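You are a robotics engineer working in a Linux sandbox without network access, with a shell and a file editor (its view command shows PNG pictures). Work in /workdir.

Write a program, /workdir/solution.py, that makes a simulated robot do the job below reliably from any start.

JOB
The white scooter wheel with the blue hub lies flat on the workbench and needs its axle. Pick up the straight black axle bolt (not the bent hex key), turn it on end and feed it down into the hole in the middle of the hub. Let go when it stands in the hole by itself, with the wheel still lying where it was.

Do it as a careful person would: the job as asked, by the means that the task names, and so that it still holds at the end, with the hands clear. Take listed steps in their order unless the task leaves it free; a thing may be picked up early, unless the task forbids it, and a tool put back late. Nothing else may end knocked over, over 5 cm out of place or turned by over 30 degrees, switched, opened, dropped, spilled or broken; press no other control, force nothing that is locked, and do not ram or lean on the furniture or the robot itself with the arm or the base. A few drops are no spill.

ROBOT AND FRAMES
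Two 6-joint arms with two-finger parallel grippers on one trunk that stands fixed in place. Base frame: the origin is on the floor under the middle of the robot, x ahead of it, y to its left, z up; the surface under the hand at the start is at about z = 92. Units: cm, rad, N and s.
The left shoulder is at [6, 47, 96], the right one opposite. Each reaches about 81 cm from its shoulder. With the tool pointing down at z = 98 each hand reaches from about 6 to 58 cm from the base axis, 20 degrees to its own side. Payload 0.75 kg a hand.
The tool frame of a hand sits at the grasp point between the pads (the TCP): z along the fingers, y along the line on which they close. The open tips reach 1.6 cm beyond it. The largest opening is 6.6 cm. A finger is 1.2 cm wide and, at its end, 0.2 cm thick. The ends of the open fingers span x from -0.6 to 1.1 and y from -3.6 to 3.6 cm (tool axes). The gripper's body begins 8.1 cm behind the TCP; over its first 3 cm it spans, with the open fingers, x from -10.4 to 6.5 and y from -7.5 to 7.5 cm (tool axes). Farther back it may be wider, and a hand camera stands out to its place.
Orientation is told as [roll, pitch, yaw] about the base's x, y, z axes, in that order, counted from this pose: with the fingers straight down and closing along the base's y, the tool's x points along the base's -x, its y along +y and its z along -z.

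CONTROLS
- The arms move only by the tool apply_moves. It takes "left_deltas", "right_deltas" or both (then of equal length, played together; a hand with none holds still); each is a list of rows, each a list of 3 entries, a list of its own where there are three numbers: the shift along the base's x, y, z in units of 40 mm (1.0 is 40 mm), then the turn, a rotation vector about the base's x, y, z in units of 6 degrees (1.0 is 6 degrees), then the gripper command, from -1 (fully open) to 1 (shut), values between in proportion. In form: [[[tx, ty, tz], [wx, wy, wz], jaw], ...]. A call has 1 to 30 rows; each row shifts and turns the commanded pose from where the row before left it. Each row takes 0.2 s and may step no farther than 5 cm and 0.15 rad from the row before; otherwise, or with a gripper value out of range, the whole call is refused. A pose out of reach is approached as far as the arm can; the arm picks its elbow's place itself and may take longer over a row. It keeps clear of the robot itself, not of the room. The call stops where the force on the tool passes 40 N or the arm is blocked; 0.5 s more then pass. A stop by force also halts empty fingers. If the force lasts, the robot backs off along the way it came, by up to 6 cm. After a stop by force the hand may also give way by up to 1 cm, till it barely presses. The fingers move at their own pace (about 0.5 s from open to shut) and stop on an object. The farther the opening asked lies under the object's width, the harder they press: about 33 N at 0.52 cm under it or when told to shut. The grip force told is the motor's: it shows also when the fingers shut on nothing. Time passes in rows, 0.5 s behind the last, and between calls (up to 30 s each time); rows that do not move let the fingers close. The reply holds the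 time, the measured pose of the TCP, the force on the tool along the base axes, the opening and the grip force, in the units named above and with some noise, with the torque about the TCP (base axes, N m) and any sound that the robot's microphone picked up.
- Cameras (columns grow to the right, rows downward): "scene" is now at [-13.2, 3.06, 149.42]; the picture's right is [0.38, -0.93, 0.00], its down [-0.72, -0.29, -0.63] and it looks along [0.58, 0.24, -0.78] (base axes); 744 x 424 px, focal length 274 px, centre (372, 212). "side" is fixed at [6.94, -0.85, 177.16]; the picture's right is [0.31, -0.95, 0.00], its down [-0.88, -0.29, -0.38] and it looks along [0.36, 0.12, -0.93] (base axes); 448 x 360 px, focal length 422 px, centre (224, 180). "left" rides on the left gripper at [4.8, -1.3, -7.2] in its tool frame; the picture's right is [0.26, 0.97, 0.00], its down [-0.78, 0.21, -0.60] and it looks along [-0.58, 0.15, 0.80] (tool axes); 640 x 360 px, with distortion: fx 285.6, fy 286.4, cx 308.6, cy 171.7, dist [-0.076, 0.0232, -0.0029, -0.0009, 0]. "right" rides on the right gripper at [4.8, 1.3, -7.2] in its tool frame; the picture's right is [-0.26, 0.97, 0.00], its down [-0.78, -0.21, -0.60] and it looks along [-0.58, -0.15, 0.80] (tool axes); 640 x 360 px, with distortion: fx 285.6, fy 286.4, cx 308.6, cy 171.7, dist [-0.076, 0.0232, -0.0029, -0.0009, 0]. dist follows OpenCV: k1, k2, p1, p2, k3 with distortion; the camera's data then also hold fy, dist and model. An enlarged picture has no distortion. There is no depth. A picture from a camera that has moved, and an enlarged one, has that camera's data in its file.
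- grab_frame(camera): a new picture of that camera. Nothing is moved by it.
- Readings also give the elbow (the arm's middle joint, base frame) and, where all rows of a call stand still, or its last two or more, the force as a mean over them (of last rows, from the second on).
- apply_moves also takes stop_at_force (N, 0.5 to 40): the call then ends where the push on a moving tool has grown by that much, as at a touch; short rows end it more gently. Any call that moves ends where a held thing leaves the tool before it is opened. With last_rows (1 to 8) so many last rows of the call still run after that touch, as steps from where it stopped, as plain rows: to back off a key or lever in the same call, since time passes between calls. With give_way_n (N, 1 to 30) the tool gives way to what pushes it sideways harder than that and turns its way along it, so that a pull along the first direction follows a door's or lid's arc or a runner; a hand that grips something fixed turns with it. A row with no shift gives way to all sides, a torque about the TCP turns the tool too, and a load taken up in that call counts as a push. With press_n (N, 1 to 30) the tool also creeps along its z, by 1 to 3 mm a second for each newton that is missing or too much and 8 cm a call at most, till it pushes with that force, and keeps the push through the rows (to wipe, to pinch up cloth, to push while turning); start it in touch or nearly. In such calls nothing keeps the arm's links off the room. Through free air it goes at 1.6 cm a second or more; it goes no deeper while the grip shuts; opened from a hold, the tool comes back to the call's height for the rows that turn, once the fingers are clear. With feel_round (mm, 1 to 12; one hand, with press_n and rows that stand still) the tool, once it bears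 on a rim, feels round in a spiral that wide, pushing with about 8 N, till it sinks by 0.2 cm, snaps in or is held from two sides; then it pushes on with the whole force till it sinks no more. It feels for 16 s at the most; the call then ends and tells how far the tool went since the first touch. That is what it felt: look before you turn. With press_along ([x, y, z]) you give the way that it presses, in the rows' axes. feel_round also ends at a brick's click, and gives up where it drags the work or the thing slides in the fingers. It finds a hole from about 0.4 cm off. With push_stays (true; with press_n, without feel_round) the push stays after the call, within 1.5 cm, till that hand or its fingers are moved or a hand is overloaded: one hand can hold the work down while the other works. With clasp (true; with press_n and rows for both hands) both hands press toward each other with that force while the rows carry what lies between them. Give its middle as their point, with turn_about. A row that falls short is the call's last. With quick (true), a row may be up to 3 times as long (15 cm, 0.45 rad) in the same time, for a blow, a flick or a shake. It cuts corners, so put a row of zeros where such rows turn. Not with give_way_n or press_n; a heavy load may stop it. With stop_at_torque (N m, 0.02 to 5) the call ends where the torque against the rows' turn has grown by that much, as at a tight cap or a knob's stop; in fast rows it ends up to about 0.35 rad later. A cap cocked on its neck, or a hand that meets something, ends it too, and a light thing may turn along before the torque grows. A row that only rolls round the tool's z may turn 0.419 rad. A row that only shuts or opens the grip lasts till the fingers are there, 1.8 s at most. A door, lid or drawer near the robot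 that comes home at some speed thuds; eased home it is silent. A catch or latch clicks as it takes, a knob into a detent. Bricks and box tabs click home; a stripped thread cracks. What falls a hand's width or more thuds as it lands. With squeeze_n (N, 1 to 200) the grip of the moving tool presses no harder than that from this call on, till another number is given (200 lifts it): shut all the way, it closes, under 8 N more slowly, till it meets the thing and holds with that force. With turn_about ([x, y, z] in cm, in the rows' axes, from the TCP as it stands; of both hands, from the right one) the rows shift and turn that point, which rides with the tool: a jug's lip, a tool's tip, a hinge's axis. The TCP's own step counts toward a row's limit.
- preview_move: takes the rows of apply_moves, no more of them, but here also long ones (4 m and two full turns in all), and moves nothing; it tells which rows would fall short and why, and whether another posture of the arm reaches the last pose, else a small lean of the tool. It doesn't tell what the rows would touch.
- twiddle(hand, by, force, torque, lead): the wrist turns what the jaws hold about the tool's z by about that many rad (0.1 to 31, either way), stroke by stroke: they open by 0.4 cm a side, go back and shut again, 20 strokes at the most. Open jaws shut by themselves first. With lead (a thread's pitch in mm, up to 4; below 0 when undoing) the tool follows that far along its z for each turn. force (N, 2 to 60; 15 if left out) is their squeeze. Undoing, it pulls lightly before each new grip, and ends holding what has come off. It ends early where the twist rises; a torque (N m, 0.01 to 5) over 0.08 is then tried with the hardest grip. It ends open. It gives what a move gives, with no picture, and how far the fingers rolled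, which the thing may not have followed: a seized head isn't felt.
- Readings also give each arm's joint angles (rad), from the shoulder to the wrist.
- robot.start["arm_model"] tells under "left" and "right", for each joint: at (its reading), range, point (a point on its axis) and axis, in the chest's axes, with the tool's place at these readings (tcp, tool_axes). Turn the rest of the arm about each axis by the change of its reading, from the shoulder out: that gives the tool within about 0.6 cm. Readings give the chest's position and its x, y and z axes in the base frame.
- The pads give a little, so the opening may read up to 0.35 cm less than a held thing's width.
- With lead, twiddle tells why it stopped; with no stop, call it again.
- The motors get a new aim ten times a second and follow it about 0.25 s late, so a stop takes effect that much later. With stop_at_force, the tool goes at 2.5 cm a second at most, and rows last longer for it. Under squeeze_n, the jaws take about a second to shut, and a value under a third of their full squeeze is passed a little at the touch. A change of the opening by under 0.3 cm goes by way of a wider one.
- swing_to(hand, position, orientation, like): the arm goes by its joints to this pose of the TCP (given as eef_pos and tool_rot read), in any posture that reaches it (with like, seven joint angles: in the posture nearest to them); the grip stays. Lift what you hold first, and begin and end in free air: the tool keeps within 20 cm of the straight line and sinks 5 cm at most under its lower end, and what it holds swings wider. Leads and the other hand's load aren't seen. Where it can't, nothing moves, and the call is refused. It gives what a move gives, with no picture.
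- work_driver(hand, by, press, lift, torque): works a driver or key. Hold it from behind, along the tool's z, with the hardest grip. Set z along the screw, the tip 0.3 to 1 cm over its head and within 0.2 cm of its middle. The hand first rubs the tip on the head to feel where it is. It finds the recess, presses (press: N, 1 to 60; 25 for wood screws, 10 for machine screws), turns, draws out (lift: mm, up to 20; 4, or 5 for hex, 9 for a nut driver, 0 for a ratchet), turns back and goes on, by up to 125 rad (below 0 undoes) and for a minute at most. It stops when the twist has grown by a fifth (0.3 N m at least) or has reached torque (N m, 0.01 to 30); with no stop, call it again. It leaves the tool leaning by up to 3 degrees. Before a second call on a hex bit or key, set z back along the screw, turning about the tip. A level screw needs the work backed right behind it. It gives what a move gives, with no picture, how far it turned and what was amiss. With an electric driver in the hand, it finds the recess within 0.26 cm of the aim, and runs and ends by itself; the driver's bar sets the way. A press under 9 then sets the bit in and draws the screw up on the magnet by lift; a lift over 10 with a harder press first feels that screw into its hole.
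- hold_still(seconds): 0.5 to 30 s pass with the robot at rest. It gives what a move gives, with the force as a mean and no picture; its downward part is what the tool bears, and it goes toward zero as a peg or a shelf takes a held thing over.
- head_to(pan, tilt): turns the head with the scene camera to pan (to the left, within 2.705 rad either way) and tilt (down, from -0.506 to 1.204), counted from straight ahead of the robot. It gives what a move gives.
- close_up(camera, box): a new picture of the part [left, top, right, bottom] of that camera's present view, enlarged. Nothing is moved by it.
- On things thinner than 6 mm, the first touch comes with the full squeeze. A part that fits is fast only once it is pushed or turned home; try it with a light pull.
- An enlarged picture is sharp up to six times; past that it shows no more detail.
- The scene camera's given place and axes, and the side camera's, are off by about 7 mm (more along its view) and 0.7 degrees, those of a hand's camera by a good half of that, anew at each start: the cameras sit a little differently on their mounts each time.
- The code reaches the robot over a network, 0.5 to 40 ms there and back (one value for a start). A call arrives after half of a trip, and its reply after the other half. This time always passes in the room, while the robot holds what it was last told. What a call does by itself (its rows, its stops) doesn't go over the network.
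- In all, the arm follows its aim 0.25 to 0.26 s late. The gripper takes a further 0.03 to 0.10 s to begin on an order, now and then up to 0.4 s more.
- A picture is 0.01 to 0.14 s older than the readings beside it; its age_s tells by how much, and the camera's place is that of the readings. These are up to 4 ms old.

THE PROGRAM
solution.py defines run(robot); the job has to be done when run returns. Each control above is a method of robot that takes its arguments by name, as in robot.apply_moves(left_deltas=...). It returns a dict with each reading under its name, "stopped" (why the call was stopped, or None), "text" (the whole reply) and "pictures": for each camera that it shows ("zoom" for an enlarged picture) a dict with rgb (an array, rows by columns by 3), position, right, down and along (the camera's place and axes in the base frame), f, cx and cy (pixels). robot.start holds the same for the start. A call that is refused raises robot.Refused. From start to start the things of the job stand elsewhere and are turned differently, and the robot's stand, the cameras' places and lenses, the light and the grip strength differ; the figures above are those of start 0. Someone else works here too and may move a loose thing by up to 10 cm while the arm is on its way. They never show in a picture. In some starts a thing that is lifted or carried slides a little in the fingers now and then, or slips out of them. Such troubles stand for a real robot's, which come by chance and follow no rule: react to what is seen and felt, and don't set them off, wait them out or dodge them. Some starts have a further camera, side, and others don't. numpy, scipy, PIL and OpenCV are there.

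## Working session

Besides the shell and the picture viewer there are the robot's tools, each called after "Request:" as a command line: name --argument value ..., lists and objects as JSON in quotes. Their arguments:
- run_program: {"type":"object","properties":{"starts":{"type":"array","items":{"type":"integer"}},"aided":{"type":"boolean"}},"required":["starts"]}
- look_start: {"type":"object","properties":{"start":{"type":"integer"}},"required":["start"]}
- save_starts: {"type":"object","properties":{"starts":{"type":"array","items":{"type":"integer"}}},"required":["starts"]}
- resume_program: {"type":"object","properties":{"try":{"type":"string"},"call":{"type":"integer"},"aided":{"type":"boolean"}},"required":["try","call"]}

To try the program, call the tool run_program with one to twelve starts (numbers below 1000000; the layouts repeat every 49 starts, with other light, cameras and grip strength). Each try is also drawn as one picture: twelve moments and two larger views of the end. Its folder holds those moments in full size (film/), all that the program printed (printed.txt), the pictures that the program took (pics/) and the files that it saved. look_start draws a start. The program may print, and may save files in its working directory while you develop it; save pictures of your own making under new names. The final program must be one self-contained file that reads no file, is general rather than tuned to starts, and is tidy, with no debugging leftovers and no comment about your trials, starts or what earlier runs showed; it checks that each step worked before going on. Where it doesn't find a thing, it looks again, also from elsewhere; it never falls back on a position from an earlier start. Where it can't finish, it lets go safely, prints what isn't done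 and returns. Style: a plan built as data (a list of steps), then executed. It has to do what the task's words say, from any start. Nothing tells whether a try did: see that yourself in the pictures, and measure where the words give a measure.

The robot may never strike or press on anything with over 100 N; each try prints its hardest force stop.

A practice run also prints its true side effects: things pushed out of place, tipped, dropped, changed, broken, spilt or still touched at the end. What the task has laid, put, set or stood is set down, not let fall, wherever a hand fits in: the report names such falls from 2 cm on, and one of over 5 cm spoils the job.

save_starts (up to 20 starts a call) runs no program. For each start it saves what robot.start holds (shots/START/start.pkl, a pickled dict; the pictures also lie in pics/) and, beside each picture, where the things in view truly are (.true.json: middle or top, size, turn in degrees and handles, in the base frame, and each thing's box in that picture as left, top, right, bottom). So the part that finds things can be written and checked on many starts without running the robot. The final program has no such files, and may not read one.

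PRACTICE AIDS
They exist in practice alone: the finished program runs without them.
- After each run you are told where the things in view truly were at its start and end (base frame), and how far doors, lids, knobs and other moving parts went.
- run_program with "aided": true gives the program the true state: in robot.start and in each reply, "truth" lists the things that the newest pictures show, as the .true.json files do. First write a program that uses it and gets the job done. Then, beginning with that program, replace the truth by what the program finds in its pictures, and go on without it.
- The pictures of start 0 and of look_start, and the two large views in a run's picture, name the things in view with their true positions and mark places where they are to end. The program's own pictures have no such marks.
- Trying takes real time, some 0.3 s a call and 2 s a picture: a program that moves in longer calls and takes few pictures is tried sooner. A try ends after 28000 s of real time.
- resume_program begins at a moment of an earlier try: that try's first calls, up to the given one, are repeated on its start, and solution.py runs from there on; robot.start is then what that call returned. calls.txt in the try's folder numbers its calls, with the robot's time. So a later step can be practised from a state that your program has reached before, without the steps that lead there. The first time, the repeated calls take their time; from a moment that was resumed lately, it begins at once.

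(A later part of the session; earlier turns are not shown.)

```bash
cd /workdir; ls; cat build.sh; wc -l dev/p*.py dev/dbg.py; cat dev/p1_head.py dev/p2_vision.py
```

```text
__pycache__
build.sh
dev
mont.py
pics
runs
shots
solution.py
start0
summ.py
#!/bin/bash
# build.sh [moves] : development build with tracing;  build.sh final : the plain program
cd /workdir
cat dev/p1_head.py dev/p2_vision.py dev/p3_arm.py dev/p4_plan.py dev/p5_job.py > solution.py
if [ "$1" != final ]; then
  echo "DBG_MOVES = $([ "$1" = moves ] && echo True || echo False)" >> solution.py
  echo "DBG_STEPS = 'survey park aim_at_bolt grip lay_down find_bolt_again turn_on_end watch feed let_go check_standing plan recover put_back'.split()" >> solution.py
  cat dev/dbg.py >> solution.py
fi
python3 -m py_compile solution.py
   60 dev/p1_head.py
  297 dev/p2_vision.py
  163 dev/p3_arm.py
  126 dev/p4_plan.py
  215 dev/p5_job.py
   65 dev/dbg.py
  926 total
"""Stand the black axle bolt in the hub of the scooter wheel.

The bolt is gripped at a slant, so that the wrist can turn it on end with the
hand still clear of the bench. If no arm can grip it like that where it lies,
it is first laid down again at a better place. The head camera and the camera
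of the free hand then guide it into the hole, measured against the wheel's rim.

Lengths are in cm, angles in rad, all in the robot's base frame.
"""
from collections import namedtuple
from itertools import product

import cv2
import numpy as np
from scipy import ndimage
from scipy.optimize import least_squares
from scipy.spatial.transform import Rotation

rad = np.radians
UP = np.array([0.0, 0.0, 1.0])

# The things of the job.
BENCH = 92.0
WHEEL_R, WHEEL_H = 5.5, 2.4
RIM_R, RIM_H = 3.97, 2.3         # the circle where blue hub and white tyre meet
BOLT_L, SHAFT_L, SHAFT_R, HEAD_R = 6.8, 6.0, 0.4, 0.65
LYING_H = 0.55                   # height of the lying bolt's axis


class Setback(Exception):
    """A step did not have the effect that it should."""


def unit(v):
    return v / np.linalg.norm(v, axis=-1, keepdims=True)


def heading(azimuth, pitch=0.0):
    """The direction with this azimuth that points `pitch` below the level."""
    c = np.cos(pitch)
    return np.stack(np.broadcast_arrays(c * np.cos(azimuth), c * np.sin(azimuth), -np.sin(pitch)), -1)


def azimuth_of(v):
    return np.arctan2(v[1], v[0])


def wrap(angle):
    return (angle + np.pi) % (2 * np.pi) - np.pi


def turn(rotvec):
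    return Rotation.from_rotvec(rotvec).as_matrix()


def turn_between(a, b):
    """The rotation vector that takes orientation a to orientation b."""
    return Rotation.from_matrix(b @ a.T).as_rotvec()


# --------------------------------------------------------------------- seeing

class View:
    """A picture together with its camera."""

    def __init__(self, picture):
        self.rgb = np.asarray(picture["rgb"], np.float32)
        self.position = np.array(picture["position"], float)
        self.axes = np.array([picture[k] for k in ("right", "down", "along")], float)
        self.focal = np.array([picture["f"], picture.get("fy", picture["f"])], float)
        self.centre = np.array([picture["cx"], picture["cy"]], float) - 0.5
        self.size = np.array(self.rgb.shape[1::-1])
        if "dist" in picture:
            lens = np.diag([*self.focal, 1.0])
            lens[:2, 2] = self.centre
            self.rgb = cv2.undistort(self.rgb, lens, np.array(picture["dist"], float))
        # Low on black things and their sheen, high on bright or coloured ones, also in shadow.
        smooth = cv2.GaussianBlur(self.rgb, (0, 0), 0.8)
        self.shade = np.log(smooth.max(2) - 0.75 * smooth.min(2) + 6)

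    def project(self, points):
        local = (points - self.position) @ self.axes.T
        return local[..., :2] / local[..., 2:] * self.focal + self.centre

    def rays(self, pixels):
        flat = (pixels - self.centre) / self.focal
        return flat @ self.axes[:2] + self.axes[2]

    def on_level(self, pixels, z):
        rays = self.rays(pixels)
        return self.position + rays * (z - self.position[2]) / rays[..., 2:]

    def scale_at(self, point):
        """Pixels to the cm."""
        return self.focal[0] / ((point - self.position) @ self.axes[2])


def sample(image, pixels):
    return ndimage.map_coordinates(image, [pixels[..., 1], pixels[..., 0]], order=1, mode="nearest")


def edge_contrast(view, points, outward, margin):
    """How much blacker the picture is inside these outline points than outside, -1 to 1."""
    inside, outside = (sample(view.shade, view.project(points + s * margin * outward)) for s in (-1, 1))
    return np.tanh(1.3 * (outside - inside))


def blobs(mask, min_area):
    """The pixel coordinates of each connected part of a mask."""
    count, labels, stats, _ = cv2.connectedComponentsWithStats(mask.astype(np.uint8))
    for i in range(1, count):
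        if stats[i, cv2.CC_STAT_AREA] >= min_area:
            yield np.argwhere(labels == i)[:, ::-1].astype(float)


def circle(centre, radius, height, count=90):
    angles = np.linspace(0, 2 * np.pi, count, endpoint=False)
    return centre + radius * heading(angles) + height * UP


def rim_edge(view, wheel, reach):
    """Pixels near the expected rim where the picture steps from hub to tyre."""
    ring = view.project(circle(wheel, RIM_R, RIM_H))
    outward = unit(view.project(circle(wheel, RIM_R + 0.1, RIM_H)) - ring)
    scale = view.scale_at(wheel)
    offsets = np.linspace(-reach, reach, 81) * scale
    lines = sample(view.rgb[..., 0], ring[:, None] + offsets[:, None] * outward[:, None])
    width = max(1.0, 1.0 / (offsets[1] - offsets[0]))
    slope = ndimage.gaussian_filter1d(lines, width, axis=1, order=1)
    found = ring + offsets[slope.argmax(1), None] * outward
    margin = max(2.0, 0.1 * scale) * outward
    inside, outside = (sample(view.rgb[..., 0], found + side * margin) for side in (-1, 1))
    blue = sample(view.rgb[..., 2], found - margin)
    return found[(outside > 2 * inside + 20) & (blue > 1.2 * inside)]


def find_wheel(view):
    """Where the middle of the wheel rests on the bench, or None."""
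    red, green, blue = np.moveaxis(cv2.GaussianBlur(view.rgb, (0, 0), 0.8), 2, 0)
    hub = cv2.morphologyEx(((blue > 1.4 * red + 8) & (blue > 1.15 * green)).astype(np.uint8),
                           cv2.MORPH_CLOSE, np.ones((3, 3), np.uint8))
    best, most = None, 45
    for pixels in blobs(hub, 40):
        if view.rays(pixels)[:, 2].max() > -0.1:
            continue
        flat = view.on_level(pixels, BENCH + RIM_H)[:, :2]
        middle, radius = cv2.minEnclosingCircle(flat.astype(np.float32))
        if not 0.7 < radius / RIM_R < 1.4:
            continue
        wheel = np.array([*middle, BENCH])
        edge = rim_edge(view, wheel, 1.2)
        if len(edge) > most:
            flat = view.on_level(edge, BENCH + RIM_H)[:, :2]
            fit = least_squares(lambda c: np.linalg.norm(flat - c[:2], axis=1) - c[2],
                                [*middle, radius], loss="cauchy", f_scale=0.1)
            best, most = np.array([*fit.x[:2], BENCH]), len(edge)
    return best


def register(view, wheel, tilt_doubt):
    """Correct a view's camera pose so that its rim lies level at `wheel`.

    Returns where the wheel lay by the uncorrected view, or None if it isn't seen.
    """
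    seen = find_wheel(view)
    if seen is None:
        return None
    rim = wheel + RIM_H * UP
    arm, axes = view.position - seen - RIM_H * UP, view.axes

    def place(change):
        tilt = turn([change[3], change[4], 0.0])
        view.position, view.axes = rim + tilt @ arm + change[:3], axes @ tilt.T

    def misfit(change, edge):
        place(change)
        off = np.linalg.norm(view.on_level(edge, rim[2]) - rim, axis=1) - RIM_R
        return np.append(off / 0.03, change[3:] / tilt_doubt)

    change = np.zeros(5)
    for reach in (0.9, 0.3):
        place(change)
        edge = rim_edge(view, wheel, reach)
        if len(edge) < 40:
            return None
        change = least_squares(misfit, change, args=(edge,), loss="soft_l1", x_scale=[1, 1, 1, .03, .03]).x
    return seen if np.median(np.abs(misfit(change, edge))) < 2 else None


Bolt = namedtuple("Bolt", "tip axis")     # the axis points from the tip to the head

STATIONS = np.concatenate([np.linspace(0.25, SHAFT_L - 0.4, 22), np.linspace(SHAFT_L + 0.2, BOLT_L - 0.15, 4)])
RADII = np.where(STATIONS < SHAFT_L, SHAFT_R, HEAD_R)


def along(bolt, distance):
    return bolt.tip + distance * bolt.axis


def outline_score(view, tips, axes, margin, hidden=0.0):
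    """How well the picture shows the bolt's outline in each of many poses, up to 1.
    The first `hidden` cm from the tip are left out."""
    tips, axes = tips[:, None], axes[:, None]
    sight = unit(tips + BOLT_L / 2 * axes - view.position)
    across = unit(np.cross(axes, sight))
    onward = np.cross(sight, across)
    depth = np.cross(across, axes)
    depth *= np.sign(np.sum(depth * onward, -1, keepdims=True))

    shown = STATIONS > hidden
    spine = tips + STATIONS[shown, None] * axes
    left, right = (edge_contrast(view, spine + s * RADII[shown, None] * across, s * across, margin) for s in (-1, 1))
    total = (0.25 * (left + right) + 0.5 * np.minimum(left, right)).sum(1)
    arc = np.array([[-0.6], [0.0], [0.6]])
    cap = np.sin(arc) * across + np.cos(arc) * depth
    total += 2 * edge_contrast(view, tips + BOLT_L * axes + 0.9 * HEAD_R * cap, onward, margin).mean(1)
    if hidden:
        return total / (shown.sum() + 2)
    total += 2 * edge_contrast(view, tips - 0.85 * SHAFT_R * cap, -onward, margin).mean(1)
    return total / (shown.sum() + 4)


def search(score, start, spread, margins, draws=1500):
    """Maximise score(candidates, margin) by drawing again and again round the best ones."""
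    random = np.random.default_rng(0)
    best = np.array([start], float)
    cloud = best + random.normal(size=(draws, len(start))) * spread
    for margin in margins:
        cloud = np.vstack([best, cloud])
        scores = score(cloud, margin)
        best = cloud[np.argsort(-scores)[:20]]
        parents, others, thirds = best[(len(best) * random.random((3, 300)) ** 2).astype(int)]
        sizes = 10 ** random.uniform(-2.0, -0.2, (300, 1))
        cloud = parents + 0.6 * (others - thirds) + sizes * random.normal(size=parents.shape) * spread
    return best[0], scores.max()


def dark_bars(view):
    """Middle and azimuth of each dark streak on the bench of about the bolt's size."""
    scale = view.scale_at(view.on_level(view.size / 2, BENCH))
    size = int(2.2 * scale) | 1
    ground = cv2.morphologyEx(view.shade, cv2.MORPH_CLOSE, cv2.getStructuringElement(cv2.MORPH_ELLIPSE, (size, size)))
    bars = []
    for pixels in blobs(ground - view.shade > 0.6, 1.5 * scale ** 2):
        flat = view.on_level(pixels, BENCH + LYING_H)
        axes = np.linalg.svd(flat - flat.mean(0), full_matrices=False)[2]
        extent = flat @ axes.T
        length, width = np.ptp(extent, axis=0)[:2]
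        if 4.5 < length < 10.5 and width < 3.0:
            middle = (extent.min(0) + extent.max(0)) / 2 @ axes
            bars.append((middle, azimuth_of(axes[0])))
    return bars


def fit_lying_bolt(view, middle, azimuth, doubt=0.3, height_doubt=0.01):
    """The lying bolt near this place, either way round, that best explains the picture; and its score."""
    sight = view.position - middle

    def poses(x):
        centres = middle + x[:, :2] @ np.eye(3)[:2] + x[:, 3:] * sight / sight[2]
        axes = heading(x[:, 2], -0.035)
        return centres - BOLT_L / 2 * axes, axes

    def score(x, margin):
        return outline_score(view, *poses(x), margin) - 0.002 * (x[:, 3] / height_doubt) ** 2

    margins = np.maximum(np.geomspace(0.25, 0.05, 16), max(0.11, 1.0 / view.scale_at(middle)))
    spread = [doubt, doubt, 0.1, height_doubt]
    x, value = max((search(score, [0, 0, azimuth + flip, 0], spread, margins, int(4000 * doubt))
                    for flip in (0, np.pi)), key=lambda result: result[1])
    tips, axes = poses(x[None])
    return Bolt(tips[0], axes[0]), value


def dark_width(view, bolt, start, end):
    """The width of the black band between two stations of the bolt."""
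    across = unit(np.cross(bolt.axis, bolt.tip - view.position))
    offsets = np.linspace(-1.2, 1.2, 121)
    spine = along(bolt, np.linspace(start, end, 12)[:, None, None])
    profile = sample(view.shade, view.project(spine + offsets[:, None] * across)).mean(0)
    dark, light = np.percentile(profile, [15, 85])
    band = offsets[profile < (dark + light) / 2]
    return np.ptp(band) if light - dark > 0.45 else 0.0


def has_bolt_shape(view, bolt):
    """Tells the bolt from the thinner hex key and from other dark streaks."""
    shaft, head = dark_width(view, bolt, 0.8, 4.8), dark_width(view, bolt, SHAFT_L + 0.2, BOLT_L - 0.2)
    return 0.68 < shaft < 1.15 and shaft + 0.2 < head < 1.8


def fit_upright_bolt(views, guess, doubt, lean_doubt):
    """The bolt near this guess that best explains two registered views; and its score in each."""
    hidden = max(0.0, BENCH + WHEEL_H + 0.3 - guess.tip[2])
    pivot = hidden + 2.0

    def poses(x):
        axes = unit(guess.axis + x[:, 3:] @ np.eye(3)[:2])
        return along(guess, pivot) + x[:, :3] - pivot * axes, axes

    def scores(x, margin):
        return np.array([outline_score(view, *poses(x), margin, hidden) for view in views])

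    spread = np.array([doubt] * 3 + [lean_doubt] * 2)
    margins = np.maximum(np.geomspace(0.3, 0.03, 30), 0.08)
    x, _ = search(lambda x, margin: scores(x, margin).mean(0) - 0.001 * np.sum((x / spread) ** 2, 1),
                  np.zeros(5), spread, margins, 8000)
    tips, axes = poses(x[None])
    return Bolt(tips[0], axes[0]), scores(x[None], 0.11)[:, 0]


# Edges of an open finger as its hand's camera sees them: from, to, outward (tool axes, +y finger).
FINGER_EDGES = np.array([[(0.71, 3.3, 1.6), (-0.17, 3.3, 1.6), (0.0, -0.7, 0.7)],
                         [(-0.17, 3.3, 1.6), (-0.58, 3.3, -0.6), (-0.7, -0.7, 0.0)],
                         [(0.71, 3.65, 1.6), (1.11, 3.89, 0.2), (0.7, 0.5, 0.5)]])


def centre_on_fingers(view, pose):
    """Correct a hand camera's place so that the open fingers show where they are."""
    edges = np.concatenate([FINGER_EDGES, FINGER_EDGES * [1, -1, 1]]) @ pose.axes.T
    share = np.linspace(0.12, 0.88, 6)[:, None, None]
    points = pose.place + ((1 - share) * edges[:, 0] + share * edges[:, 1]).reshape(-1, 3)
    outward = np.tile(edges[:, 2], (len(share), 1))
    offset, value = search(lambda x, margin: edge_contrast(view, points + x[:, None], outward, margin).mean(1),
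                           np.zeros(3), 0.5, np.geomspace(0.25, 0.06, 14), 3000)
    if value > 0.4:
        view.position = view.position - offset


class BenchMap:
    """How far each place on the bench is from its edges and from things lying on it."""
    CORNER, CELL, CELLS = np.array([15.0, -55.0]), 0.5, (130, 220)

    def __init__(self, view, wheel, bolt):
        places = np.stack([*(np.indices(self.CELLS) * self.CELL + self.CORNER[:, None, None]),
                           np.full(self.CELLS, BENCH)], -1)
        pixels = view.project(places)
        in_view = np.all((pixels > 0) & (pixels < view.size - 1), -1)
        colour = np.log(np.stack([sample(view.rgb[..., c], pixels) for c in range(3)], -1) + 10)
        colour = cv2.GaussianBlur(colour, (0, 0), 0.8)
        from_wheel = np.linalg.norm(places - wheel, axis=-1)
        off = colour - np.median(colour[in_view & (from_wheel < 25)], 0)
        light = off.mean(-1)
        bare = in_view & (np.abs(off - light[..., None]).max(-1) < 0.17)
        bare &= (light > -0.55) & (np.abs(light - ndimage.median_filter(light, 31)) < 0.25)
        if bolt is not None:
            station = np.clip((places - bolt.tip) @ bolt.axis, 0, BOLT_L)
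            bare |= np.linalg.norm((places - along(bolt, station[..., None]))[..., :2], axis=-1) < 2.0
        bare = ~ndimage.binary_opening(~bare, np.ones((2, 2))) & (from_wheel > WHEEL_R)
        self.distance = ndimage.distance_transform_edt(np.pad(bare, 1))[1:-1, 1:-1] * self.CELL

    def room(self, points):
        """The least free distance round these points."""
        cells = (np.atleast_2d(points)[:, :2] - self.CORNER) / self.CELL
        return sample(self.distance, cells[:, ::-1]).min()
```

```bash
cd /workdir; cat dev/p3_arm.py dev/p4_plan.py
```

```text
# --------------------------------------------------------------------- moving

Pose = namedtuple("Pose", "place axes")

PLAY = np.array([3, 36, 14, 5, 8, 3]) / 1000      # how far each joint's command turns before the joint follows
OPEN, SHUT = 6.6, 0.0


def tool_axes(azimuth, pitch, roll=0.0):
    """Fingers toward `azimuth`, `pitch` below the level, the hand's camera under them."""
    return Rotation.from_euler("ZXY", [azimuth, roll, np.pi / 2 + pitch]).as_matrix()


def tool_angles(axes):
    azimuth, roll, tip = Rotation.from_matrix(axes).as_euler("ZXY")
    return np.array([azimuth, tip % (2 * np.pi) - np.pi / 2, roll])


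def shifted(pose, shift):
    return Pose(pose.place + shift, pose.axes)


class Arm:
    """One arm: its kinematics, and moves that make up for the friction in its joints."""

    def __init__(self, robot, name):
        self.robot, self.name = robot, name
        model = robot.start["arm_model"][name]
        points = np.array(model["point"]) + robot.start["chest position"]
        tcp = np.array(model["tcp"]) + robot.start["chest position"]
        self.side = model["axis"][0][2]
        self.shoulder = points[1]
        self.upper, self.fore, self.hand = np.linalg.norm(np.diff([*points[[1, 3, 5]], tcp], axis=0), axis=1)
        upper = points[3] - points[1]
        self.crook = np.arctan2(upper @ heading(self.side * model["at"][0]), upper[2]) - model["at"][1]
        self.limits = np.delete(model["range"], 2, 0)
        self.limits[2, 0] = self.crook + 0.15      # short of a stretched elbow
        self.limits[4, 0] = 0.12                   # short of a straight wrist
        self.read(robot.start)
        self.aim, self.slack, self.opening = self.pose, np.zeros(6), OPEN
        camera = View(robot.start["pictures"][name]).position
        self.camera = (camera - self.pose.place) @ self.pose.axes

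    def read(self, reply):
        axes = Rotation.from_euler("xyz", reply[self.name + "_tool_rot"]).as_matrix() @ np.diag([-1.0, 1, -1])
        self.pose = Pose(np.array(reply[self.name + "_eef_pos"], float), axes)
        self.width = reply[self.name + "_gripper_width"]

    def forward(self, q):
        waist = turn(self.side * q[0] * UP)
        forearm = waist @ turn([0, q[1] + q[2], 0])
        axes = forearm @ Rotation.from_euler("ZYZ", [self.side * q[3], q[4], self.side * q[5]]).as_matrix()
        elbow = self.shoulder + self.upper * (waist @ turn([0, q[1] + self.crook, 0]))[:, 2]
        return Pose(elbow + self.fore * forearm[:, 2] + self.hand * axes[:, 2], axes)

    def wrist(self, pose):
        return pose.place - self.hand * pose.axes[:, 2] - self.shoulder

    def joints(self, pose):
        wrist = self.wrist(pose)
        span = np.linalg.norm(wrist)
        first, second = (np.arccos(min(1.0, (a * a + span * span - b * b) / (2 * a * span)))
                         for a, b in ((self.upper, self.fore), (self.fore, self.upper)))
        waist, slope = azimuth_of(wrist), np.arccos(wrist[2] / span)
        shoulder = slope - first - self.crook
        forearm = np.array([heading(waist, slope + second), heading(waist + np.pi / 2),
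                            heading(waist, slope + second - np.pi / 2)])
        m = forearm @ pose.axes
        return np.array([self.side * waist, shoulder, slope + second - shoulder,
                         self.side * np.arctan2(m[1, 2], m[0, 2]), np.arccos(np.clip(m[2, 2], -1, 1)),
                         self.side * np.arctan2(m[2, 1], -m[2, 0])])

    def leeway(self, *poses):
        """How much the arm has to spare at the worst of these poses: 1 is plenty, under 0 too little."""
        spare = 1.0
        for pose in poses:
            q = self.joints(pose)
            reach = self.upper + self.fore - np.linalg.norm(self.wrist(pose))
            room = min(np.min(q - self.limits[:, 0]), np.min(self.limits[:, 1] - q))
            spare = min(spare, (reach - 0.4) / 4.0, (room - 0.04) / 0.35)
        return spare

    def route(self, start, goal):
        """Joint angles along an even way between two poses, or None if the arm can't go it."""
        first, last = tool_angles(start.axes), tool_angles(goal.axes)
        swing = wrap(last[0] - first[0])
        wrists = self.wrist(start), self.wrist(goal)
        for swing in (swing, swing - np.sign(swing) * 2 * np.pi):
            last[0] = first[0] + swing
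            count = int(max(np.linalg.norm(goal.place - start.place) / 2.5, np.abs(last - first).max() / 0.1)) + 1
            path = [self.joints(start)]
            for share in np.arange(1, count + 1) / count:
                axes = tool_axes(*(first + share * (last - first)))
                place = self.shoulder + wrists[0] + share * (wrists[1] - wrists[0]) + self.hand * axes[:, 2]
                place[2] = start.place[2] + share * (goal.place[2] - start.place[2])
                path.append(self.joints(Pose(place, axes)))
            path = np.array(path)
            within = np.all((path[1:] > self.limits[:, 0]) & (path[1:] < self.limits[:, 1]))
            if within and np.abs(np.diff(path, axis=0)).max() < 0.7:
                return path[1:]
        return None

    def send(self, aims):
        """Command these poses, one after the other."""
        rows, jaw = [], float(np.clip(1 - 2 * self.opening / OPEN, -1, 1))
        for aim in aims:
            shift, twist = aim.place - self.aim.place, turn_between(self.aim.axes, aim.axes)
            count = int(max(np.linalg.norm(shift) / 4.0, np.linalg.norm(twist) / 0.14)) + 1
            rows += [[(shift / count / 4.0).tolist(), (twist / count / rad(6)).tolist(), jaw]] * count
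            self.aim = aim
        for first in range(0, len(rows), 30):
            reply = self.robot.apply_moves(**{self.name + "_deltas": rows[first:first + 30]})
            self.read(reply)
            if reply["stopped"] or "out of reach" in reply["text"]:
                self.aim, self.slack = self.pose, np.zeros(6)
                raise Setback(f"the {self.name} arm's move ended early: {reply['stopped'] or 'out of reach'}")

    def follow(self, path):
        """Go through these joint angles, leading each joint by its play and its present offset."""
        before = self.joints(self.pose)
        offset = self.joints(self.aim) - before - self.slack
        aims = []
        for q in path:
            self.slack = np.where(np.abs(q - before) > 0.002, np.sign(q - before) * PLAY / 2, self.slack)
            aims.append(self.forward(np.clip(q + offset + self.slack, *self.limits.T)))
            before = q
        self.send(aims)

    def go(self, goal, within=0.6):
        """Move to a pose and correct until the readings agree with it."""
        path = self.route(self.pose, goal)
        if path is None:
            raise Setback(f"the {self.name} arm has no way to its next pose")
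        self.follow(path)
        for _ in range(4):
            miss = (goal.place - self.pose.place) * [1, 1, 0.6]
            if max(np.linalg.norm(miss), 8 * np.linalg.norm(turn_between(self.pose.axes, goal.axes))) < within:
                break
            self.follow(path[-1:])

    def rise_to(self, height):
        """Go up to this height, drawing back toward the shoulder where the reach needs it."""
        goal = shifted(self.pose, max(0.0, height - self.pose.place[2]) * UP)
        while self.leeway(goal) < 0 and np.linalg.norm(self.wrist(goal)) > self.upper + self.fore - 1:
            goal = shifted(goal, -0.5 * heading(azimuth_of(self.wrist(goal))))
        self.go(goal)

    def set_opening(self, opening):
        self.opening = opening
        self.send([self.aim] * 3)

    def holds_bolt(self):
        return self.opening == SHUT and 0.3 < self.width < 1.6

    def touch_down(self, pose, beyond):
        """Sink in small steps until something bears the hand, to at most `beyond` cm under the pose."""
        stalls = 0
        while stalls < 2 and self.pose.place[2] > pose.place[2] - beyond:
            height = self.pose.place[2]
            self.follow([self.joints(Pose(np.append(pose.place[:2], height - 0.2), pose.axes))])
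            stalls = stalls + 1 if height - self.pose.place[2] < 0.08 else 0


# ------------------------------------------------------------------- planning

# flip: 0 with the hand's camera on the tip's side, pi on the head's; station: cm from the tip.
Grasp = namedtuple("Grasp", "flip pitch roll station")
FEEDING_GRASP = Grasp(0.0, rad(116), 0.0, 4.3)      # leans over the head
FEEDING_PITCH = FEEDING_GRASP.pitch - np.pi / 2
FINGER_CORNERS = np.array([[-0.17, 0.0, 1.6], [0.71, 0.0, 1.6]])
PINCH = np.array([0.27, 0.0, 1.15])                 # where the bolt's axis passes between the pads
GRASP_OPENING = 2.8
PARK = np.array([26.0, 40.0, 116.0])
CARRY_H = BENCH + 7.0
HOVER_TIP = WHEEL_H + 2.5


def grasp_pose(bolt, grasp):
    """The pose with the pads beside the lying bolt and the fingertips on the bench."""
    axes = tool_axes(azimuth_of(bolt.axis) + grasp.flip, grasp.pitch, grasp.roll)
    place = along(bolt, grasp.station) - axes @ PINCH
    place[2] = along(bolt, BOLT_L / 2)[2] - LYING_H - (FINGER_CORNERS @ axes[2]).min()
    return Pose(place, axes)


def look_pose(bolt, grasp):
    """A pose over the grasp from which the hand's camera sees the whole bolt."""
    low = grasp_pose(bolt, grasp)
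    place = along(bolt, BOLT_L / 2) - low.axes @ [-2.2, 0.0, 5.4]
    place[2] = low.place[2] + 4.5
    return Pose(place, low.axes)


def lying_bolt(x, y, azimuth):
    axis = heading(azimuth)
    return Bolt(np.array([x, y, BENCH + LYING_H]) - BOLT_L / 2 * axis, axis)


def in_tool(bolt, pose):
    return Bolt((bolt.tip - pose.place) @ pose.axes, bolt.axis @ pose.axes)


def in_base(held, pose):
    return Bolt(pose.place + pose.axes @ held.tip, pose.axes @ held.axis)


def feeding_pose(held, tip, azimuth):
    """The pose that stands the held bolt upright with its tip at `tip`."""
    axes = tool_axes(azimuth, FEEDING_PITCH)
    axes = Rotation.align_vectors([UP], [axes @ held.axis])[0].as_matrix() @ axes
    return Pose(tip - axes @ held.tip, axes)


def grasp_value(arm, bolt, grasp, bench):
    """How good a grasp is, for reach and for room round the hand; under 0 it won't do."""
    low = grasp_pose(bolt, grasp)
    value = arm.leeway(low, look_pose(bolt, grasp))
    if value < 0:
        return value
    # The outer faces of the fingers, as far up as the wheel is high.
    fingers = np.array([[x, s * (GRASP_OPENING / 2 + y), z] for s in (-1, 1)
                        for x, y, z in ((0.3, 0.2, 1.6), (-0.8, 0.9, -1.2), (1.6, 0.9, -1.2))])
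    room = bench.room(low.place + fingers @ low.axes.T)
    return value * min(1.0, 0.02 + room / 1.2)


def plan_feeding(arm, wheel, head_place):
    """The best azimuth for this hand over the wheel, side-on to the head camera; and its value."""
    sample_bolt = lying_bolt(0, 0, 0)
    held = in_tool(sample_bolt, grasp_pose(sample_bolt, FEEDING_GRASP))
    options = []
    for offset in rad(np.arange(60, 116, 5)):
        azimuth = azimuth_of(wheel - head_place) + arm.side * offset
        poses = [feeding_pose(held, wheel + height * UP, azimuth) for height in (0, HOVER_TIP)]
        options.append((arm.leeway(*poses) - 0.3 * abs(offset - rad(85)), azimuth))
    return max(options)


def plan_watching(arm, wheel, head_place):
    """A pose whose camera sees the hub between its fingers, across the head camera's line of sight."""
    hub = wheel + WHEEL_H * UP
    sight = unit(hub - head_place)
    gaze = unit(np.array([0.0, 0.0, 1.6]) - arm.camera)
    best, most = None, 0.0
    for offset, pitch, distance in product(rad(np.arange(25, 100, 5)), rad([56, 62]), range(26, 50, 2)):
        axes = tool_axes(azimuth_of(sight) + arm.side * offset, pitch)
        pose = Pose(hub - axes @ (arm.camera + distance * gaze), axes)
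        hand = pose.place - np.outer([0, 10, 20], axes[:, 2]) - hub
        if np.linalg.norm(np.cross(hand, sight), axis=1).min() < 13 or arm.leeway(pose) < 0.3:
            continue
        value = abs(np.sin(azimuth_of(axes @ gaze) - azimuth_of(sight))) / np.sqrt(distance)
        if value > most:
            best, most = pose, value
    return best


def plan_relay(arms, feeder, bolt, bench):
    """An arm, a grasp and a new place for the bolt, where the feeding arm can grip it well."""
    middle = along(bolt, BOLT_L / 2)
    spots = []
    for x, y in product(np.arange(30.0, 60, 3), np.arange(-30.0, 40, 3)):
        if bench.room([x, y]) > 7.5:
            for azimuth in rad(np.arange(0, 360, 20)):
                spot = lying_bolt(x, y, azimuth)
                value = grasp_value(feeder, spot, FEEDING_GRASP, bench)
                effort = 0.02 * np.hypot(x - middle[0], y - middle[1]) + 0.15 * abs(wrap(azimuth - azimuth_of(bolt.axis)))
                if value > 0.3:
                    spots.append((value - effort, spot))
    spots.sort(key=lambda entry: -entry[0])

    grasps = []
    for arm, flip, pitch, roll in product(arms, (0, np.pi), rad([55, 65, 77, 90, 103, 116]), rad([0, -10, 10])):
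        grasp = Grasp(flip, pitch, roll, 3.7)
        value = grasp_value(arm, bolt, grasp, bench)
        if value > 0:
            grasps.append((np.sqrt(value) - 0.4 * abs(pitch - np.pi / 2) - 3 * abs(roll), arm, grasp))
    grasps.sort(key=lambda entry: -entry[0])

    best, most = None, -np.inf
    for (grasp_worth, arm, grasp), (spot_worth, spot) in product(grasps, spots):
        if grasp_worth + spot_worth <= most:
            continue
        worth = grasp_worth + spot_worth + min(0.0, grasp_value(arm, spot, grasp, bench) - 0.4) * 5
        if worth > max(most, grasp_worth + spot_worth - 1.5) and \
                arm.route(look_pose(bolt, grasp), look_pose(spot, grasp)) is not None:
            best, most = (arm, grasp, spot), worth
    return best
```

```bash
cd /workdir; cat dev/p5_job.py dev/dbg.py
```

```text
# -------------------------------------------------------------------- the job

Step = namedtuple("Step", "action arguments")


class Job:
    """What is known of the bench, and the steps that a plan is made of."""

    def __init__(self, robot):
        self.robot = robot
        self.arms = [Arm(robot, "left"), Arm(robot, "right")]
        self.frames = {}
        self.wheel = self.bolt = self.bench = self.held = None

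    # Looking.

    def frame(self, camera):
        self.frames[camera] = View(self.robot.grab_frame(camera=camera)["pictures"][camera])
        return self.frames[camera]

    def close_up(self, camera, point, radius):
        frame = self.frames[camera]
        half = np.minimum(radius * frame.scale_at(point) * frame.size / frame.size[1], frame.size / 2)
        middle = np.clip(frame.project(point), half, frame.size - half)
        box = [int(round(v)) for v in (*(middle - half), *(middle + half))]
        return View(self.robot.close_up(camera=camera, box=box)["pictures"]["zoom"])

    def find_lying_bolt(self, overview):
        streaks = [fit_lying_bolt(overview, *bar) for bar in dark_bars(overview)
                   if np.linalg.norm(bar[0] - self.wheel) > WHEEL_R
                   and min(np.linalg.norm(bar[0] - arm.shoulder) for arm in self.arms) < 72]
        for guess, _ in sorted(streaks, key=lambda entry: -entry[1])[:5]:
            middle = along(guess, BOLT_L / 2)
            view = self.close_up("scene", middle, 7.0)
            bolt, value = fit_lying_bolt(view, middle, azimuth_of(guess.axis))
            if value > 0.35 and has_bolt_shape(view, bolt):
                return bolt
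        return None

    def survey(self):
        """Find the wheel and the lying bolt with the head camera, turning the head if need be."""
        self.wheel = self.bolt = None
        for pan, tilt in ((0.0, 0.78), (0.35, 0.85), (-0.35, 0.85)):
            self.robot.head_to(pan=pan, tilt=tilt)
            frame = self.frame("scene")
            overview = self.close_up("scene", frame.on_level(frame.centre, BENCH), 28.0)
            wheel = find_wheel(overview)
            self.wheel = self.wheel if wheel is None else wheel
            if self.wheel is not None:
                self.bolt = self.find_lying_bolt(overview)
                if self.bolt is not None:
                    self.bench = BenchMap(frame, self.wheel, self.bolt)
                    return
        if self.wheel is None:
            raise Setback("the wheel is not to be seen")

    def views_of_wheel(self, watcher):
        """Close views from the head and the watching hand, both registered on the wheel's rim."""
        views = []
        for camera, tilt_doubt in (("scene", rad(0.7)), (watcher.name, rad(6))):
            view = self.close_up(camera, self.wheel + 4.5 * UP, 8.5)
            seen = register(view, self.wheel, tilt_doubt)
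            if seen is None or (camera == "scene" and np.linalg.norm(seen - self.wheel) > 1.5):
                raise Setback("the wheel is not where it was")
            views.append(view)
        return views

    def measure_held(self, arm, watcher, doubt, lean_doubt):
        """See where the bolt stands over the wheel, and so how it sits in the hand."""
        self.check_held(arm)
        views = self.views_of_wheel(watcher)
        guess = in_base(self.held, arm.pose)
        for doubts in ((doubt, lean_doubt), (1.5, 0.3)):
            bolt, values = fit_upright_bolt(views, guess, *doubts)
            if values.min() > 0.2:
                self.held = in_tool(bolt, arm.pose)
                return bolt
        raise Setback("the bolt is not to be seen in the hand")

    def check_held(self, arm):
        if not arm.holds_bolt():
            raise Setback("the bolt is not between the fingers")

    # Steps.

    def park(self, arm):
        goal = Pose(PARK * [1, -arm.side, 1], tool_axes(0.0, np.pi / 2))
        if np.linalg.norm(arm.pose.place - goal.place) > 3:
            if arm.pose.place[2] < CARRY_H - 1:
                arm.rise_to(CARRY_H)
            arm.opening = OPEN
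            arm.go(goal, within=3.0)

    def aim_at_bolt(self, arm, grasp):
        """Bring the hand over the bolt, and find it anew with the hand's camera."""
        arm.opening = OPEN
        expected = self.bolt
        for _ in range(3):
            arm.go(look_pose(self.bolt, grasp))
            view = self.frame(arm.name)
            centre_on_fingers(view, arm.pose)
            middle = along(self.bolt, BOLT_L / 2)
            self.bolt, value = fit_lying_bolt(view, middle, azimuth_of(self.bolt.axis), 1.4, 0.8)
            if value < 0.35 or self.bolt.axis @ expected.axis < 0.9:
                raise Setback("the bolt is not where it was")
            if np.linalg.norm(along(self.bolt, BOLT_L / 2) - middle) < 1.2:
                return

    def grip(self, arm, grasp):
        low = grasp_pose(self.bolt, grasp)
        arm.set_opening(GRASP_OPENING)
        arm.go(shifted(low, 2.0 * UP), within=0.25)
        arm.go(shifted(low, 0.6 * UP), within=0.2)
        arm.touch_down(low, beyond=0.6)
        arm.set_opening(SHUT)
        self.check_held(arm)
        self.held = in_tool(self.bolt, low)
        self.grip_height = arm.pose.place[2] - BENCH
        arm.rise_to(CARRY_H)
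        self.check_held(arm)

    def lay_down(self, arm, grasp, spot):
        low = grasp_pose(spot, grasp)
        low.place[2] = BENCH + self.grip_height
        arm.go(shifted(low, 4.5 * UP))
        self.check_held(arm)
        arm.go(shifted(low, 1.0 * UP), within=0.3)
        arm.touch_down(low, beyond=0.8)
        arm.set_opening(GRASP_OPENING)
        arm.rise_to(CARRY_H)

    def find_bolt_again(self, arm):
        self.survey()
        if self.bolt is None or grasp_value(arm, self.bolt, FEEDING_GRASP, self.bench) <= 0:
            raise Setback("the bolt does not lie where it was laid")

    def turn_on_end(self, arm, azimuth):
        goal = feeding_pose(self.held, self.wheel + HOVER_TIP * UP, azimuth)
        arm.rise_to(goal.place[2])
        arm.go(goal)
        self.check_held(arm)

    def watch(self, watcher, pose):
        watcher.go(pose, within=1.0)
        self.frame(watcher.name)

    def feed(self, arm, watcher, azimuth):
        """Lower the bolt stage by stage; each stage begins only when it is upright over the hole."""
        bolt = self.measure_held(arm, watcher, 1.2, 0.12)
        for height in (WHEEL_H + 1.2, WHEEL_H - 0.4, 0.6):
            for _ in range(4):
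                arm.go(feeding_pose(self.held, self.wheel + height * UP, azimuth), within=0.12)
                bolt = self.measure_held(arm, watcher, 0.3, 0.04)
                if np.linalg.norm((bolt.tip - self.wheel)[:2]) < 0.22 and bolt.axis[2] > np.cos(rad(2)):
                    break
        arm.touch_down(feeding_pose(self.held, self.wheel, azimuth), beyond=0.1)
        self.measure_held(arm, watcher, 0.3, 0.04)

    def let_go(self, arm):
        arm.set_opening(1.6)
        arm.set_opening(OPEN)
        back = -heading(tool_angles(arm.pose.axes)[0])
        arm.go(shifted(arm.pose, 2.0 * back + 2.0 * UP))
        arm.go(shifted(arm.pose, 4.0 * back + 5.0 * UP))

    def check_standing(self, watcher):
        views = self.views_of_wheel(watcher)
        bolt, values = fit_upright_bolt(views, Bolt(self.wheel, UP), 0.5, 0.35)
        if values.min() < 0.25 or np.linalg.norm(along(bolt, 1.4) - self.wheel - 1.3 * UP) > 1.0:
            raise Setback("the bolt does not stand in the hub")

    # Plans.

    def plan(self):
        """The steps from the bench as it is now to the finished job."""
        head = self.frames["scene"].position
        options = []
        for feeder, watcher in (self.arms, self.arms[::-1]):
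            value, azimuth = plan_feeding(feeder, self.wheel, head)
            post = plan_watching(watcher, self.wheel, head)
            if value > 0 and post is not None:
                direct = self.bolt is not None and grasp_value(feeder, self.bolt, FEEDING_GRASP, self.bench) > 0.2
                options.append((value + 0.8 * direct, direct, feeder, watcher, azimuth, post))
        for _, direct, feeder, watcher, azimuth, post in sorted(options, key=lambda option: -option[0]):
            ending = [Step(self.check_standing, (watcher,)), Step(self.park, (watcher,))]
            if self.bolt is None:
                return [Step(self.watch, (watcher, post))] + ending
            steps = []
            if not direct:
                relay = plan_relay(self.arms, feeder, self.bolt, self.bench)
                if relay is None:
                    continue
                arm, grasp, spot = relay
                steps = [Step(self.aim_at_bolt, (arm, grasp)),
                         Step(self.grip, (arm, grasp)),
                         Step(self.lay_down, (arm, grasp, spot)),
                         Step(self.park, (arm,)),
                         Step(self.find_bolt_again, (feeder,))]
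            return steps + [Step(self.aim_at_bolt, (feeder, FEEDING_GRASP)),
                            Step(self.grip, (feeder, FEEDING_GRASP)),
                            Step(self.turn_on_end, (feeder, azimuth)),
                            Step(self.watch, (watcher, post)),
                            Step(self.feed, (feeder, watcher, azimuth)),
                            Step(self.let_go, (feeder,)),
                            Step(self.park, (feeder,))] + ending
        raise Setback("neither arm can bring the bolt to the wheel")


def run(robot):
    job = Job(robot)
    for arm in job.arms:
        job.park(arm)
    job.survey()
    for step in job.plan():
        step.action(*step.arguments)


# ======== development tracing (not part of the final program)
np.set_printoptions(suppress=True, precision=2, linewidth=220)
_R = {}
def _truth(name):
    for t in _R.get('truth') or []:
        if t['name'] == name: return t
def _tb():
    t = _truth('black axle bolt'); w = _truth('white scooter wheel')
    return (t and (t['centre'], t['yaw'], t['tilt'])), (w and w['centre'])
class _Spy:
    def __init__(s, r): s._r = r; s.start = r.start; s.Refused = r.Refused; s.n = 0
    def __getattr__(s, k):
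        f = getattr(s._r, k)
        def g(**kw):
            r = f(**kw); s.n += 1; _R['n'] = s.n
            if 'truth' in r: _R['truth'] = r['truth']
            if 'clock' in r: _R['clock'] = r['clock']
            if k == 'apply_moves':
                _R['reply'] = r
                ex = [l for l in r['text'].split('\n') if not l.startswith(('left_', 'right_', 'chest', 'head', 'clock', 'left joints', 'right joints'))]
                if ex or r['stopped']: print('    !!', s.n, r['stopped'], ex)
            return r
        return g
def _fmt(x):
    if isinstance(x, Arm): return x.name
    if isinstance(x, Grasp): return 'G(%d,%d,%d)' % tuple(np.degrees(x[:3]).round())
    if isinstance(x, Bolt): return 'B(mid %s tip %s az %.1f lean %.1f)' % (along(x, 3.4), x.tip, np.degrees(azimuth_of(-x.axis)), np.degrees(np.arccos(np.clip(x.axis[2], -1, 1))))
    if isinstance(x, Pose): return 'P(%s %s)' % (x.place, np.degrees(tool_angles(x.axes)).round(1))
    if isinstance(x, (tuple, list)): return ' '.join(_fmt(y) for y in x)
    if isinstance(x, float): return '%.2f' % x
    if isinstance(x, View): return 'view'
    return str(x)
def _step(name):
    f = getattr(Job, name)
    def g(self, *a):
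        print('[%s t=%s] %s %s' % (_R.get('n'), _R.get('clock'), name, _fmt(a)))
        return f(self, *a)
    setattr(Job, name, g)
for _n in DBG_STEPS:
    if hasattr(Job, _n): _step(_n)
def _fn(name, show=lambda a: ''):
    f = globals()[name]
    def g(*a):
        r = f(*a)
        if name != 'fit_lying_bolt' or r[1] > 0.4 or len(a) > 3: print('   ', _R.get('n'), name, show(a), '->', _fmt(r), '| true', _tb() if 'bolt' in name else '')
        return r
    globals()[name] = g
_fn('fit_lying_bolt'); _fn('fit_upright_bolt', lambda a: _fmt(a[1])); _fn('register', lambda a: str(a[1])); _fn('dark_width')
_send = Arm.send
def _s(self, aims):
    try: _send(self, aims)
    finally:
        if DBG_MOVES: print('      .', _R.get('n'), self.name, len(aims), _fmt(self.pose), 'aim-', self.aim.place - self.pose.place, 'w', self.width, 'F', _R['reply'][self.name + '_contact_force'])
Arm.send = _s
_go = Arm.go
def _g(self, goal, within=0.6):
    n = _R.get('n', 0); _go(self, goal, within)
    print('     go', self.name, _fmt(goal), 'miss', self.pose.place - goal.place, np.degrees(turn_between(goal.axes, self.pose.axes)).round(1), 'calls', _R.get('n') - n, 'w', self.width)
Arm.go = _g
_run = run
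def run(robot):
    _run(_Spy(robot))
    print('end', _R.get('n'), _R.get('clock'), _tb())
```

Request:
run_program --starts '[0]' --aided true

```text
start 0: the program ran to its end; ended at 69 s after 63 calls; force stops 0; side effects: none; picture: runs/008_start0/film.png
truly, at the start (base frame, cm): black axle bolt middle [34.3, 3.4, 92.6], turned -160.0 degrees; white scooter wheel middle [50.0, 7.0, 93.2], turned -90.0 degrees; red wheel bearing middle [56.5, 30.3, 92.3], turned -90.0 degrees; 5 mm hex key middle [57.0, -3.0, 92.2], turned -80.0 degrees; red wheel bearing middle [56.5, 33.9, 92.3], turned -90.0 degrees; red wheel bearing middle [56.5, 37.5, 92.3], turned -90.0 degrees; sanding block middle [60.0, -18.0, 93.5], turned -5.0 degrees; sponge middle [56.0, -32.0, 93.6]; parts scale tare button middle [55.4, 45.5, 93.9], slid to -0.0 (shut 0.0, open 0.2)
truly, at the end (base frame, cm): black axle bolt middle [49.9, 7.1, 95.4], turned 104.0 degrees; white scooter wheel middle [50.0, 7.0, 93.2], turned -90.0 degrees; parts scale tare button middle [55.4, 45.5, 93.9], slid to -0.0 (shut 0.0, open 0.2); sponge middle [56.0, -32.0, 93.6]; red wheel bearing middle [56.5, 37.5, 92.3], turned -90.0 degrees; red wheel bearing middle [56.5, 33.9, 92.3], turned -90.0 degrees; red wheel bearing middle [56.5, 30.3, 92.3], turned -90.0 degrees; ultrasonic bath power button middle [53.7, 65.5, 94.6], slid to -0.0 (shut 0.0, open 0.2); heat gun switch middle [62.6, -55.2, 97.2], slid to -0.0 (shut 0.0, open 1.4)
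truly, parts that move: parts scale tare button slides from 0 (shut) to 2 (open) mm: -0 at the start, -0 to -0 on the way, -0 at the end; heat gun switch slides from 0 (shut) to 14 (open) mm: -0 at the start, -0 to -0 on the way, -0 at the end; roller drum turns from 0 (shut) to 360 (open) degrees: -0.2 at the start, -0.2 to -0.2 on the way, -0.2 at the end; ultrasonic bath power button slides from 0 (shut) to 2 (open) mm: -0 at the start, -0 to -0 on the way, -0 at the end
.32  6.53 95.61] tip [50.43  6.55 92.21] az 8.1 lean 1.9) [0.59 0.68] | true (([49.9, 7.1, 98.0], 91.0, 88), [50.0, 7.0, 93.2])
      . 51 left 1 P([50.06  8.03 99.88] [-79.1  28.3  -1.6]) aim- [ 0.37 -0.2   0.24] w 0.58 F [-17.8, 7.9, -0.9]
      . 52 left 1 P([50.19  8.08 99.75] [-78.9  27.8  -2. ]) aim- [ 0.19 -0.05 -0.32] w 0.58 F [3.4, -1.3, 5.4]
      . 53 left 1 P([50.1   8.14 99.47] [-79.   28.1  -1.8]) aim- [ 0.05 -0.2  -0.3 ] w 0.58 F [4.1, -1.3, 4.9]
    54 register [50.34  6.54 92.  ] -> [50.39  6.55 92.  ] | true 
    55 register [50.34  6.54 92.  ] -> [50.33  9.04 92.  ] | true 
    55 fit_upright_bolt B(mid [50.33  6.59 95.06] tip [50.32  6.58 91.66] az -156.3 lean 0.2) -> B(mid [50.33  6.61 94.86] tip [50.34  6.68 91.46] az 80.0 lean 1.2) [0.6  0.64] | true (([50.0, 7.1, 97.4], 137.0, 88), [50.0, 7.0, 93.2])
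[55 t=54.2] let_go left
      . 56 left 3 P([50.04  8.1  99.4 ] [-79.2  28.1  -1.8]) aim- [ 0.11 -0.16 -0.23] w 1.58 F [-5.8, 2.4, -0.5]
      . 57 left 3 P([50.05  8.09 99.42] [-79.2  28.1  -1.8]) aim- [ 0.1  -0.15 -0.25] w 6.56 F [-6.0, 2.7, 0.0]
      . 58 left 2 P([ 49.76  10.01 101.57] [-79.1  28.3  -1.5]) aim- [-0.21  0.08  1.61] w 6.56 F [17.3, -11.0, -1.9]
     go left P([ 49.68  10.05 101.42] [-79.2  28.1  -1.8]) miss [ 0.08 -0.04  0.15] [ 0.2 -0.3  0.1] calls 1 w 6.56
      . 59 left 3 P([ 49.13  13.8  106.5 ] [-79.3  28.2  -1.7]) aim- [-0.46  0.22  1.59] w 6.56 F [14.9, -6.1, -1.1]
     go left P([ 49.01  13.94 106.57] [-79.1  28.3  -1.5]) miss [ 0.12 -0.14 -0.07] [-0.1  0.2 -0.2] calls 1 w 6.56
[59 t=60.8] park left
      . 60 left 15 P([ 25.82  39.94 116.65] [-1.5 87.3 -1.8]) aim- [-0.49  0.05 -0.33] w 6.56 F [8.0, -3.2, 6.9]
     go left P([ 26.  40. 116.] [-0. 90.  0.]) miss [-0.18 -0.06  0.65] [-1.8 -2.7 -1.5] calls 1 w 6.56
[60 t=64.4] check_standing right
    61 register [50.34  6.54 92.  ] -> [50.37  6.55 92.  ] | true 
    62 register [50.34  6.54 92.  ] -> [50.34  9.19 92.  ] | true 
    62 fit_upright_bolt B(mid [50.34  6.54 95.4 ] tip [50.34  6.54 92.  ] az -180.0 lean 0.0) -> B(mid [50.25  6.57 95.34] tip [50.25  6.54 91.94] az -83.5 lean 0.4) [0.86 0.88] | true (([49.9, 7.1, 95.4], 104.0, 88), [50.0, 7.0, 93.2])
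[62 t=64.4] park right
      . 63 right 17 P([ 25.77 -40.26 116.52] [ 1.1 86.   1.2]) aim- [-0.47 -0.1  -0.56] w 6.61 F [7.9, 3.9, 7.3]
     go right P([ 26. -40. 116.] [-0. 90.  0.]) miss [-0.23 -0.26  0.52] [ 1.2 -4.   1. ] calls 1 w 6.61
end 63 69.2 (([49.9, 7.1, 95.4], 104.0, 88), [50.0, 7.0, 93.2])
```

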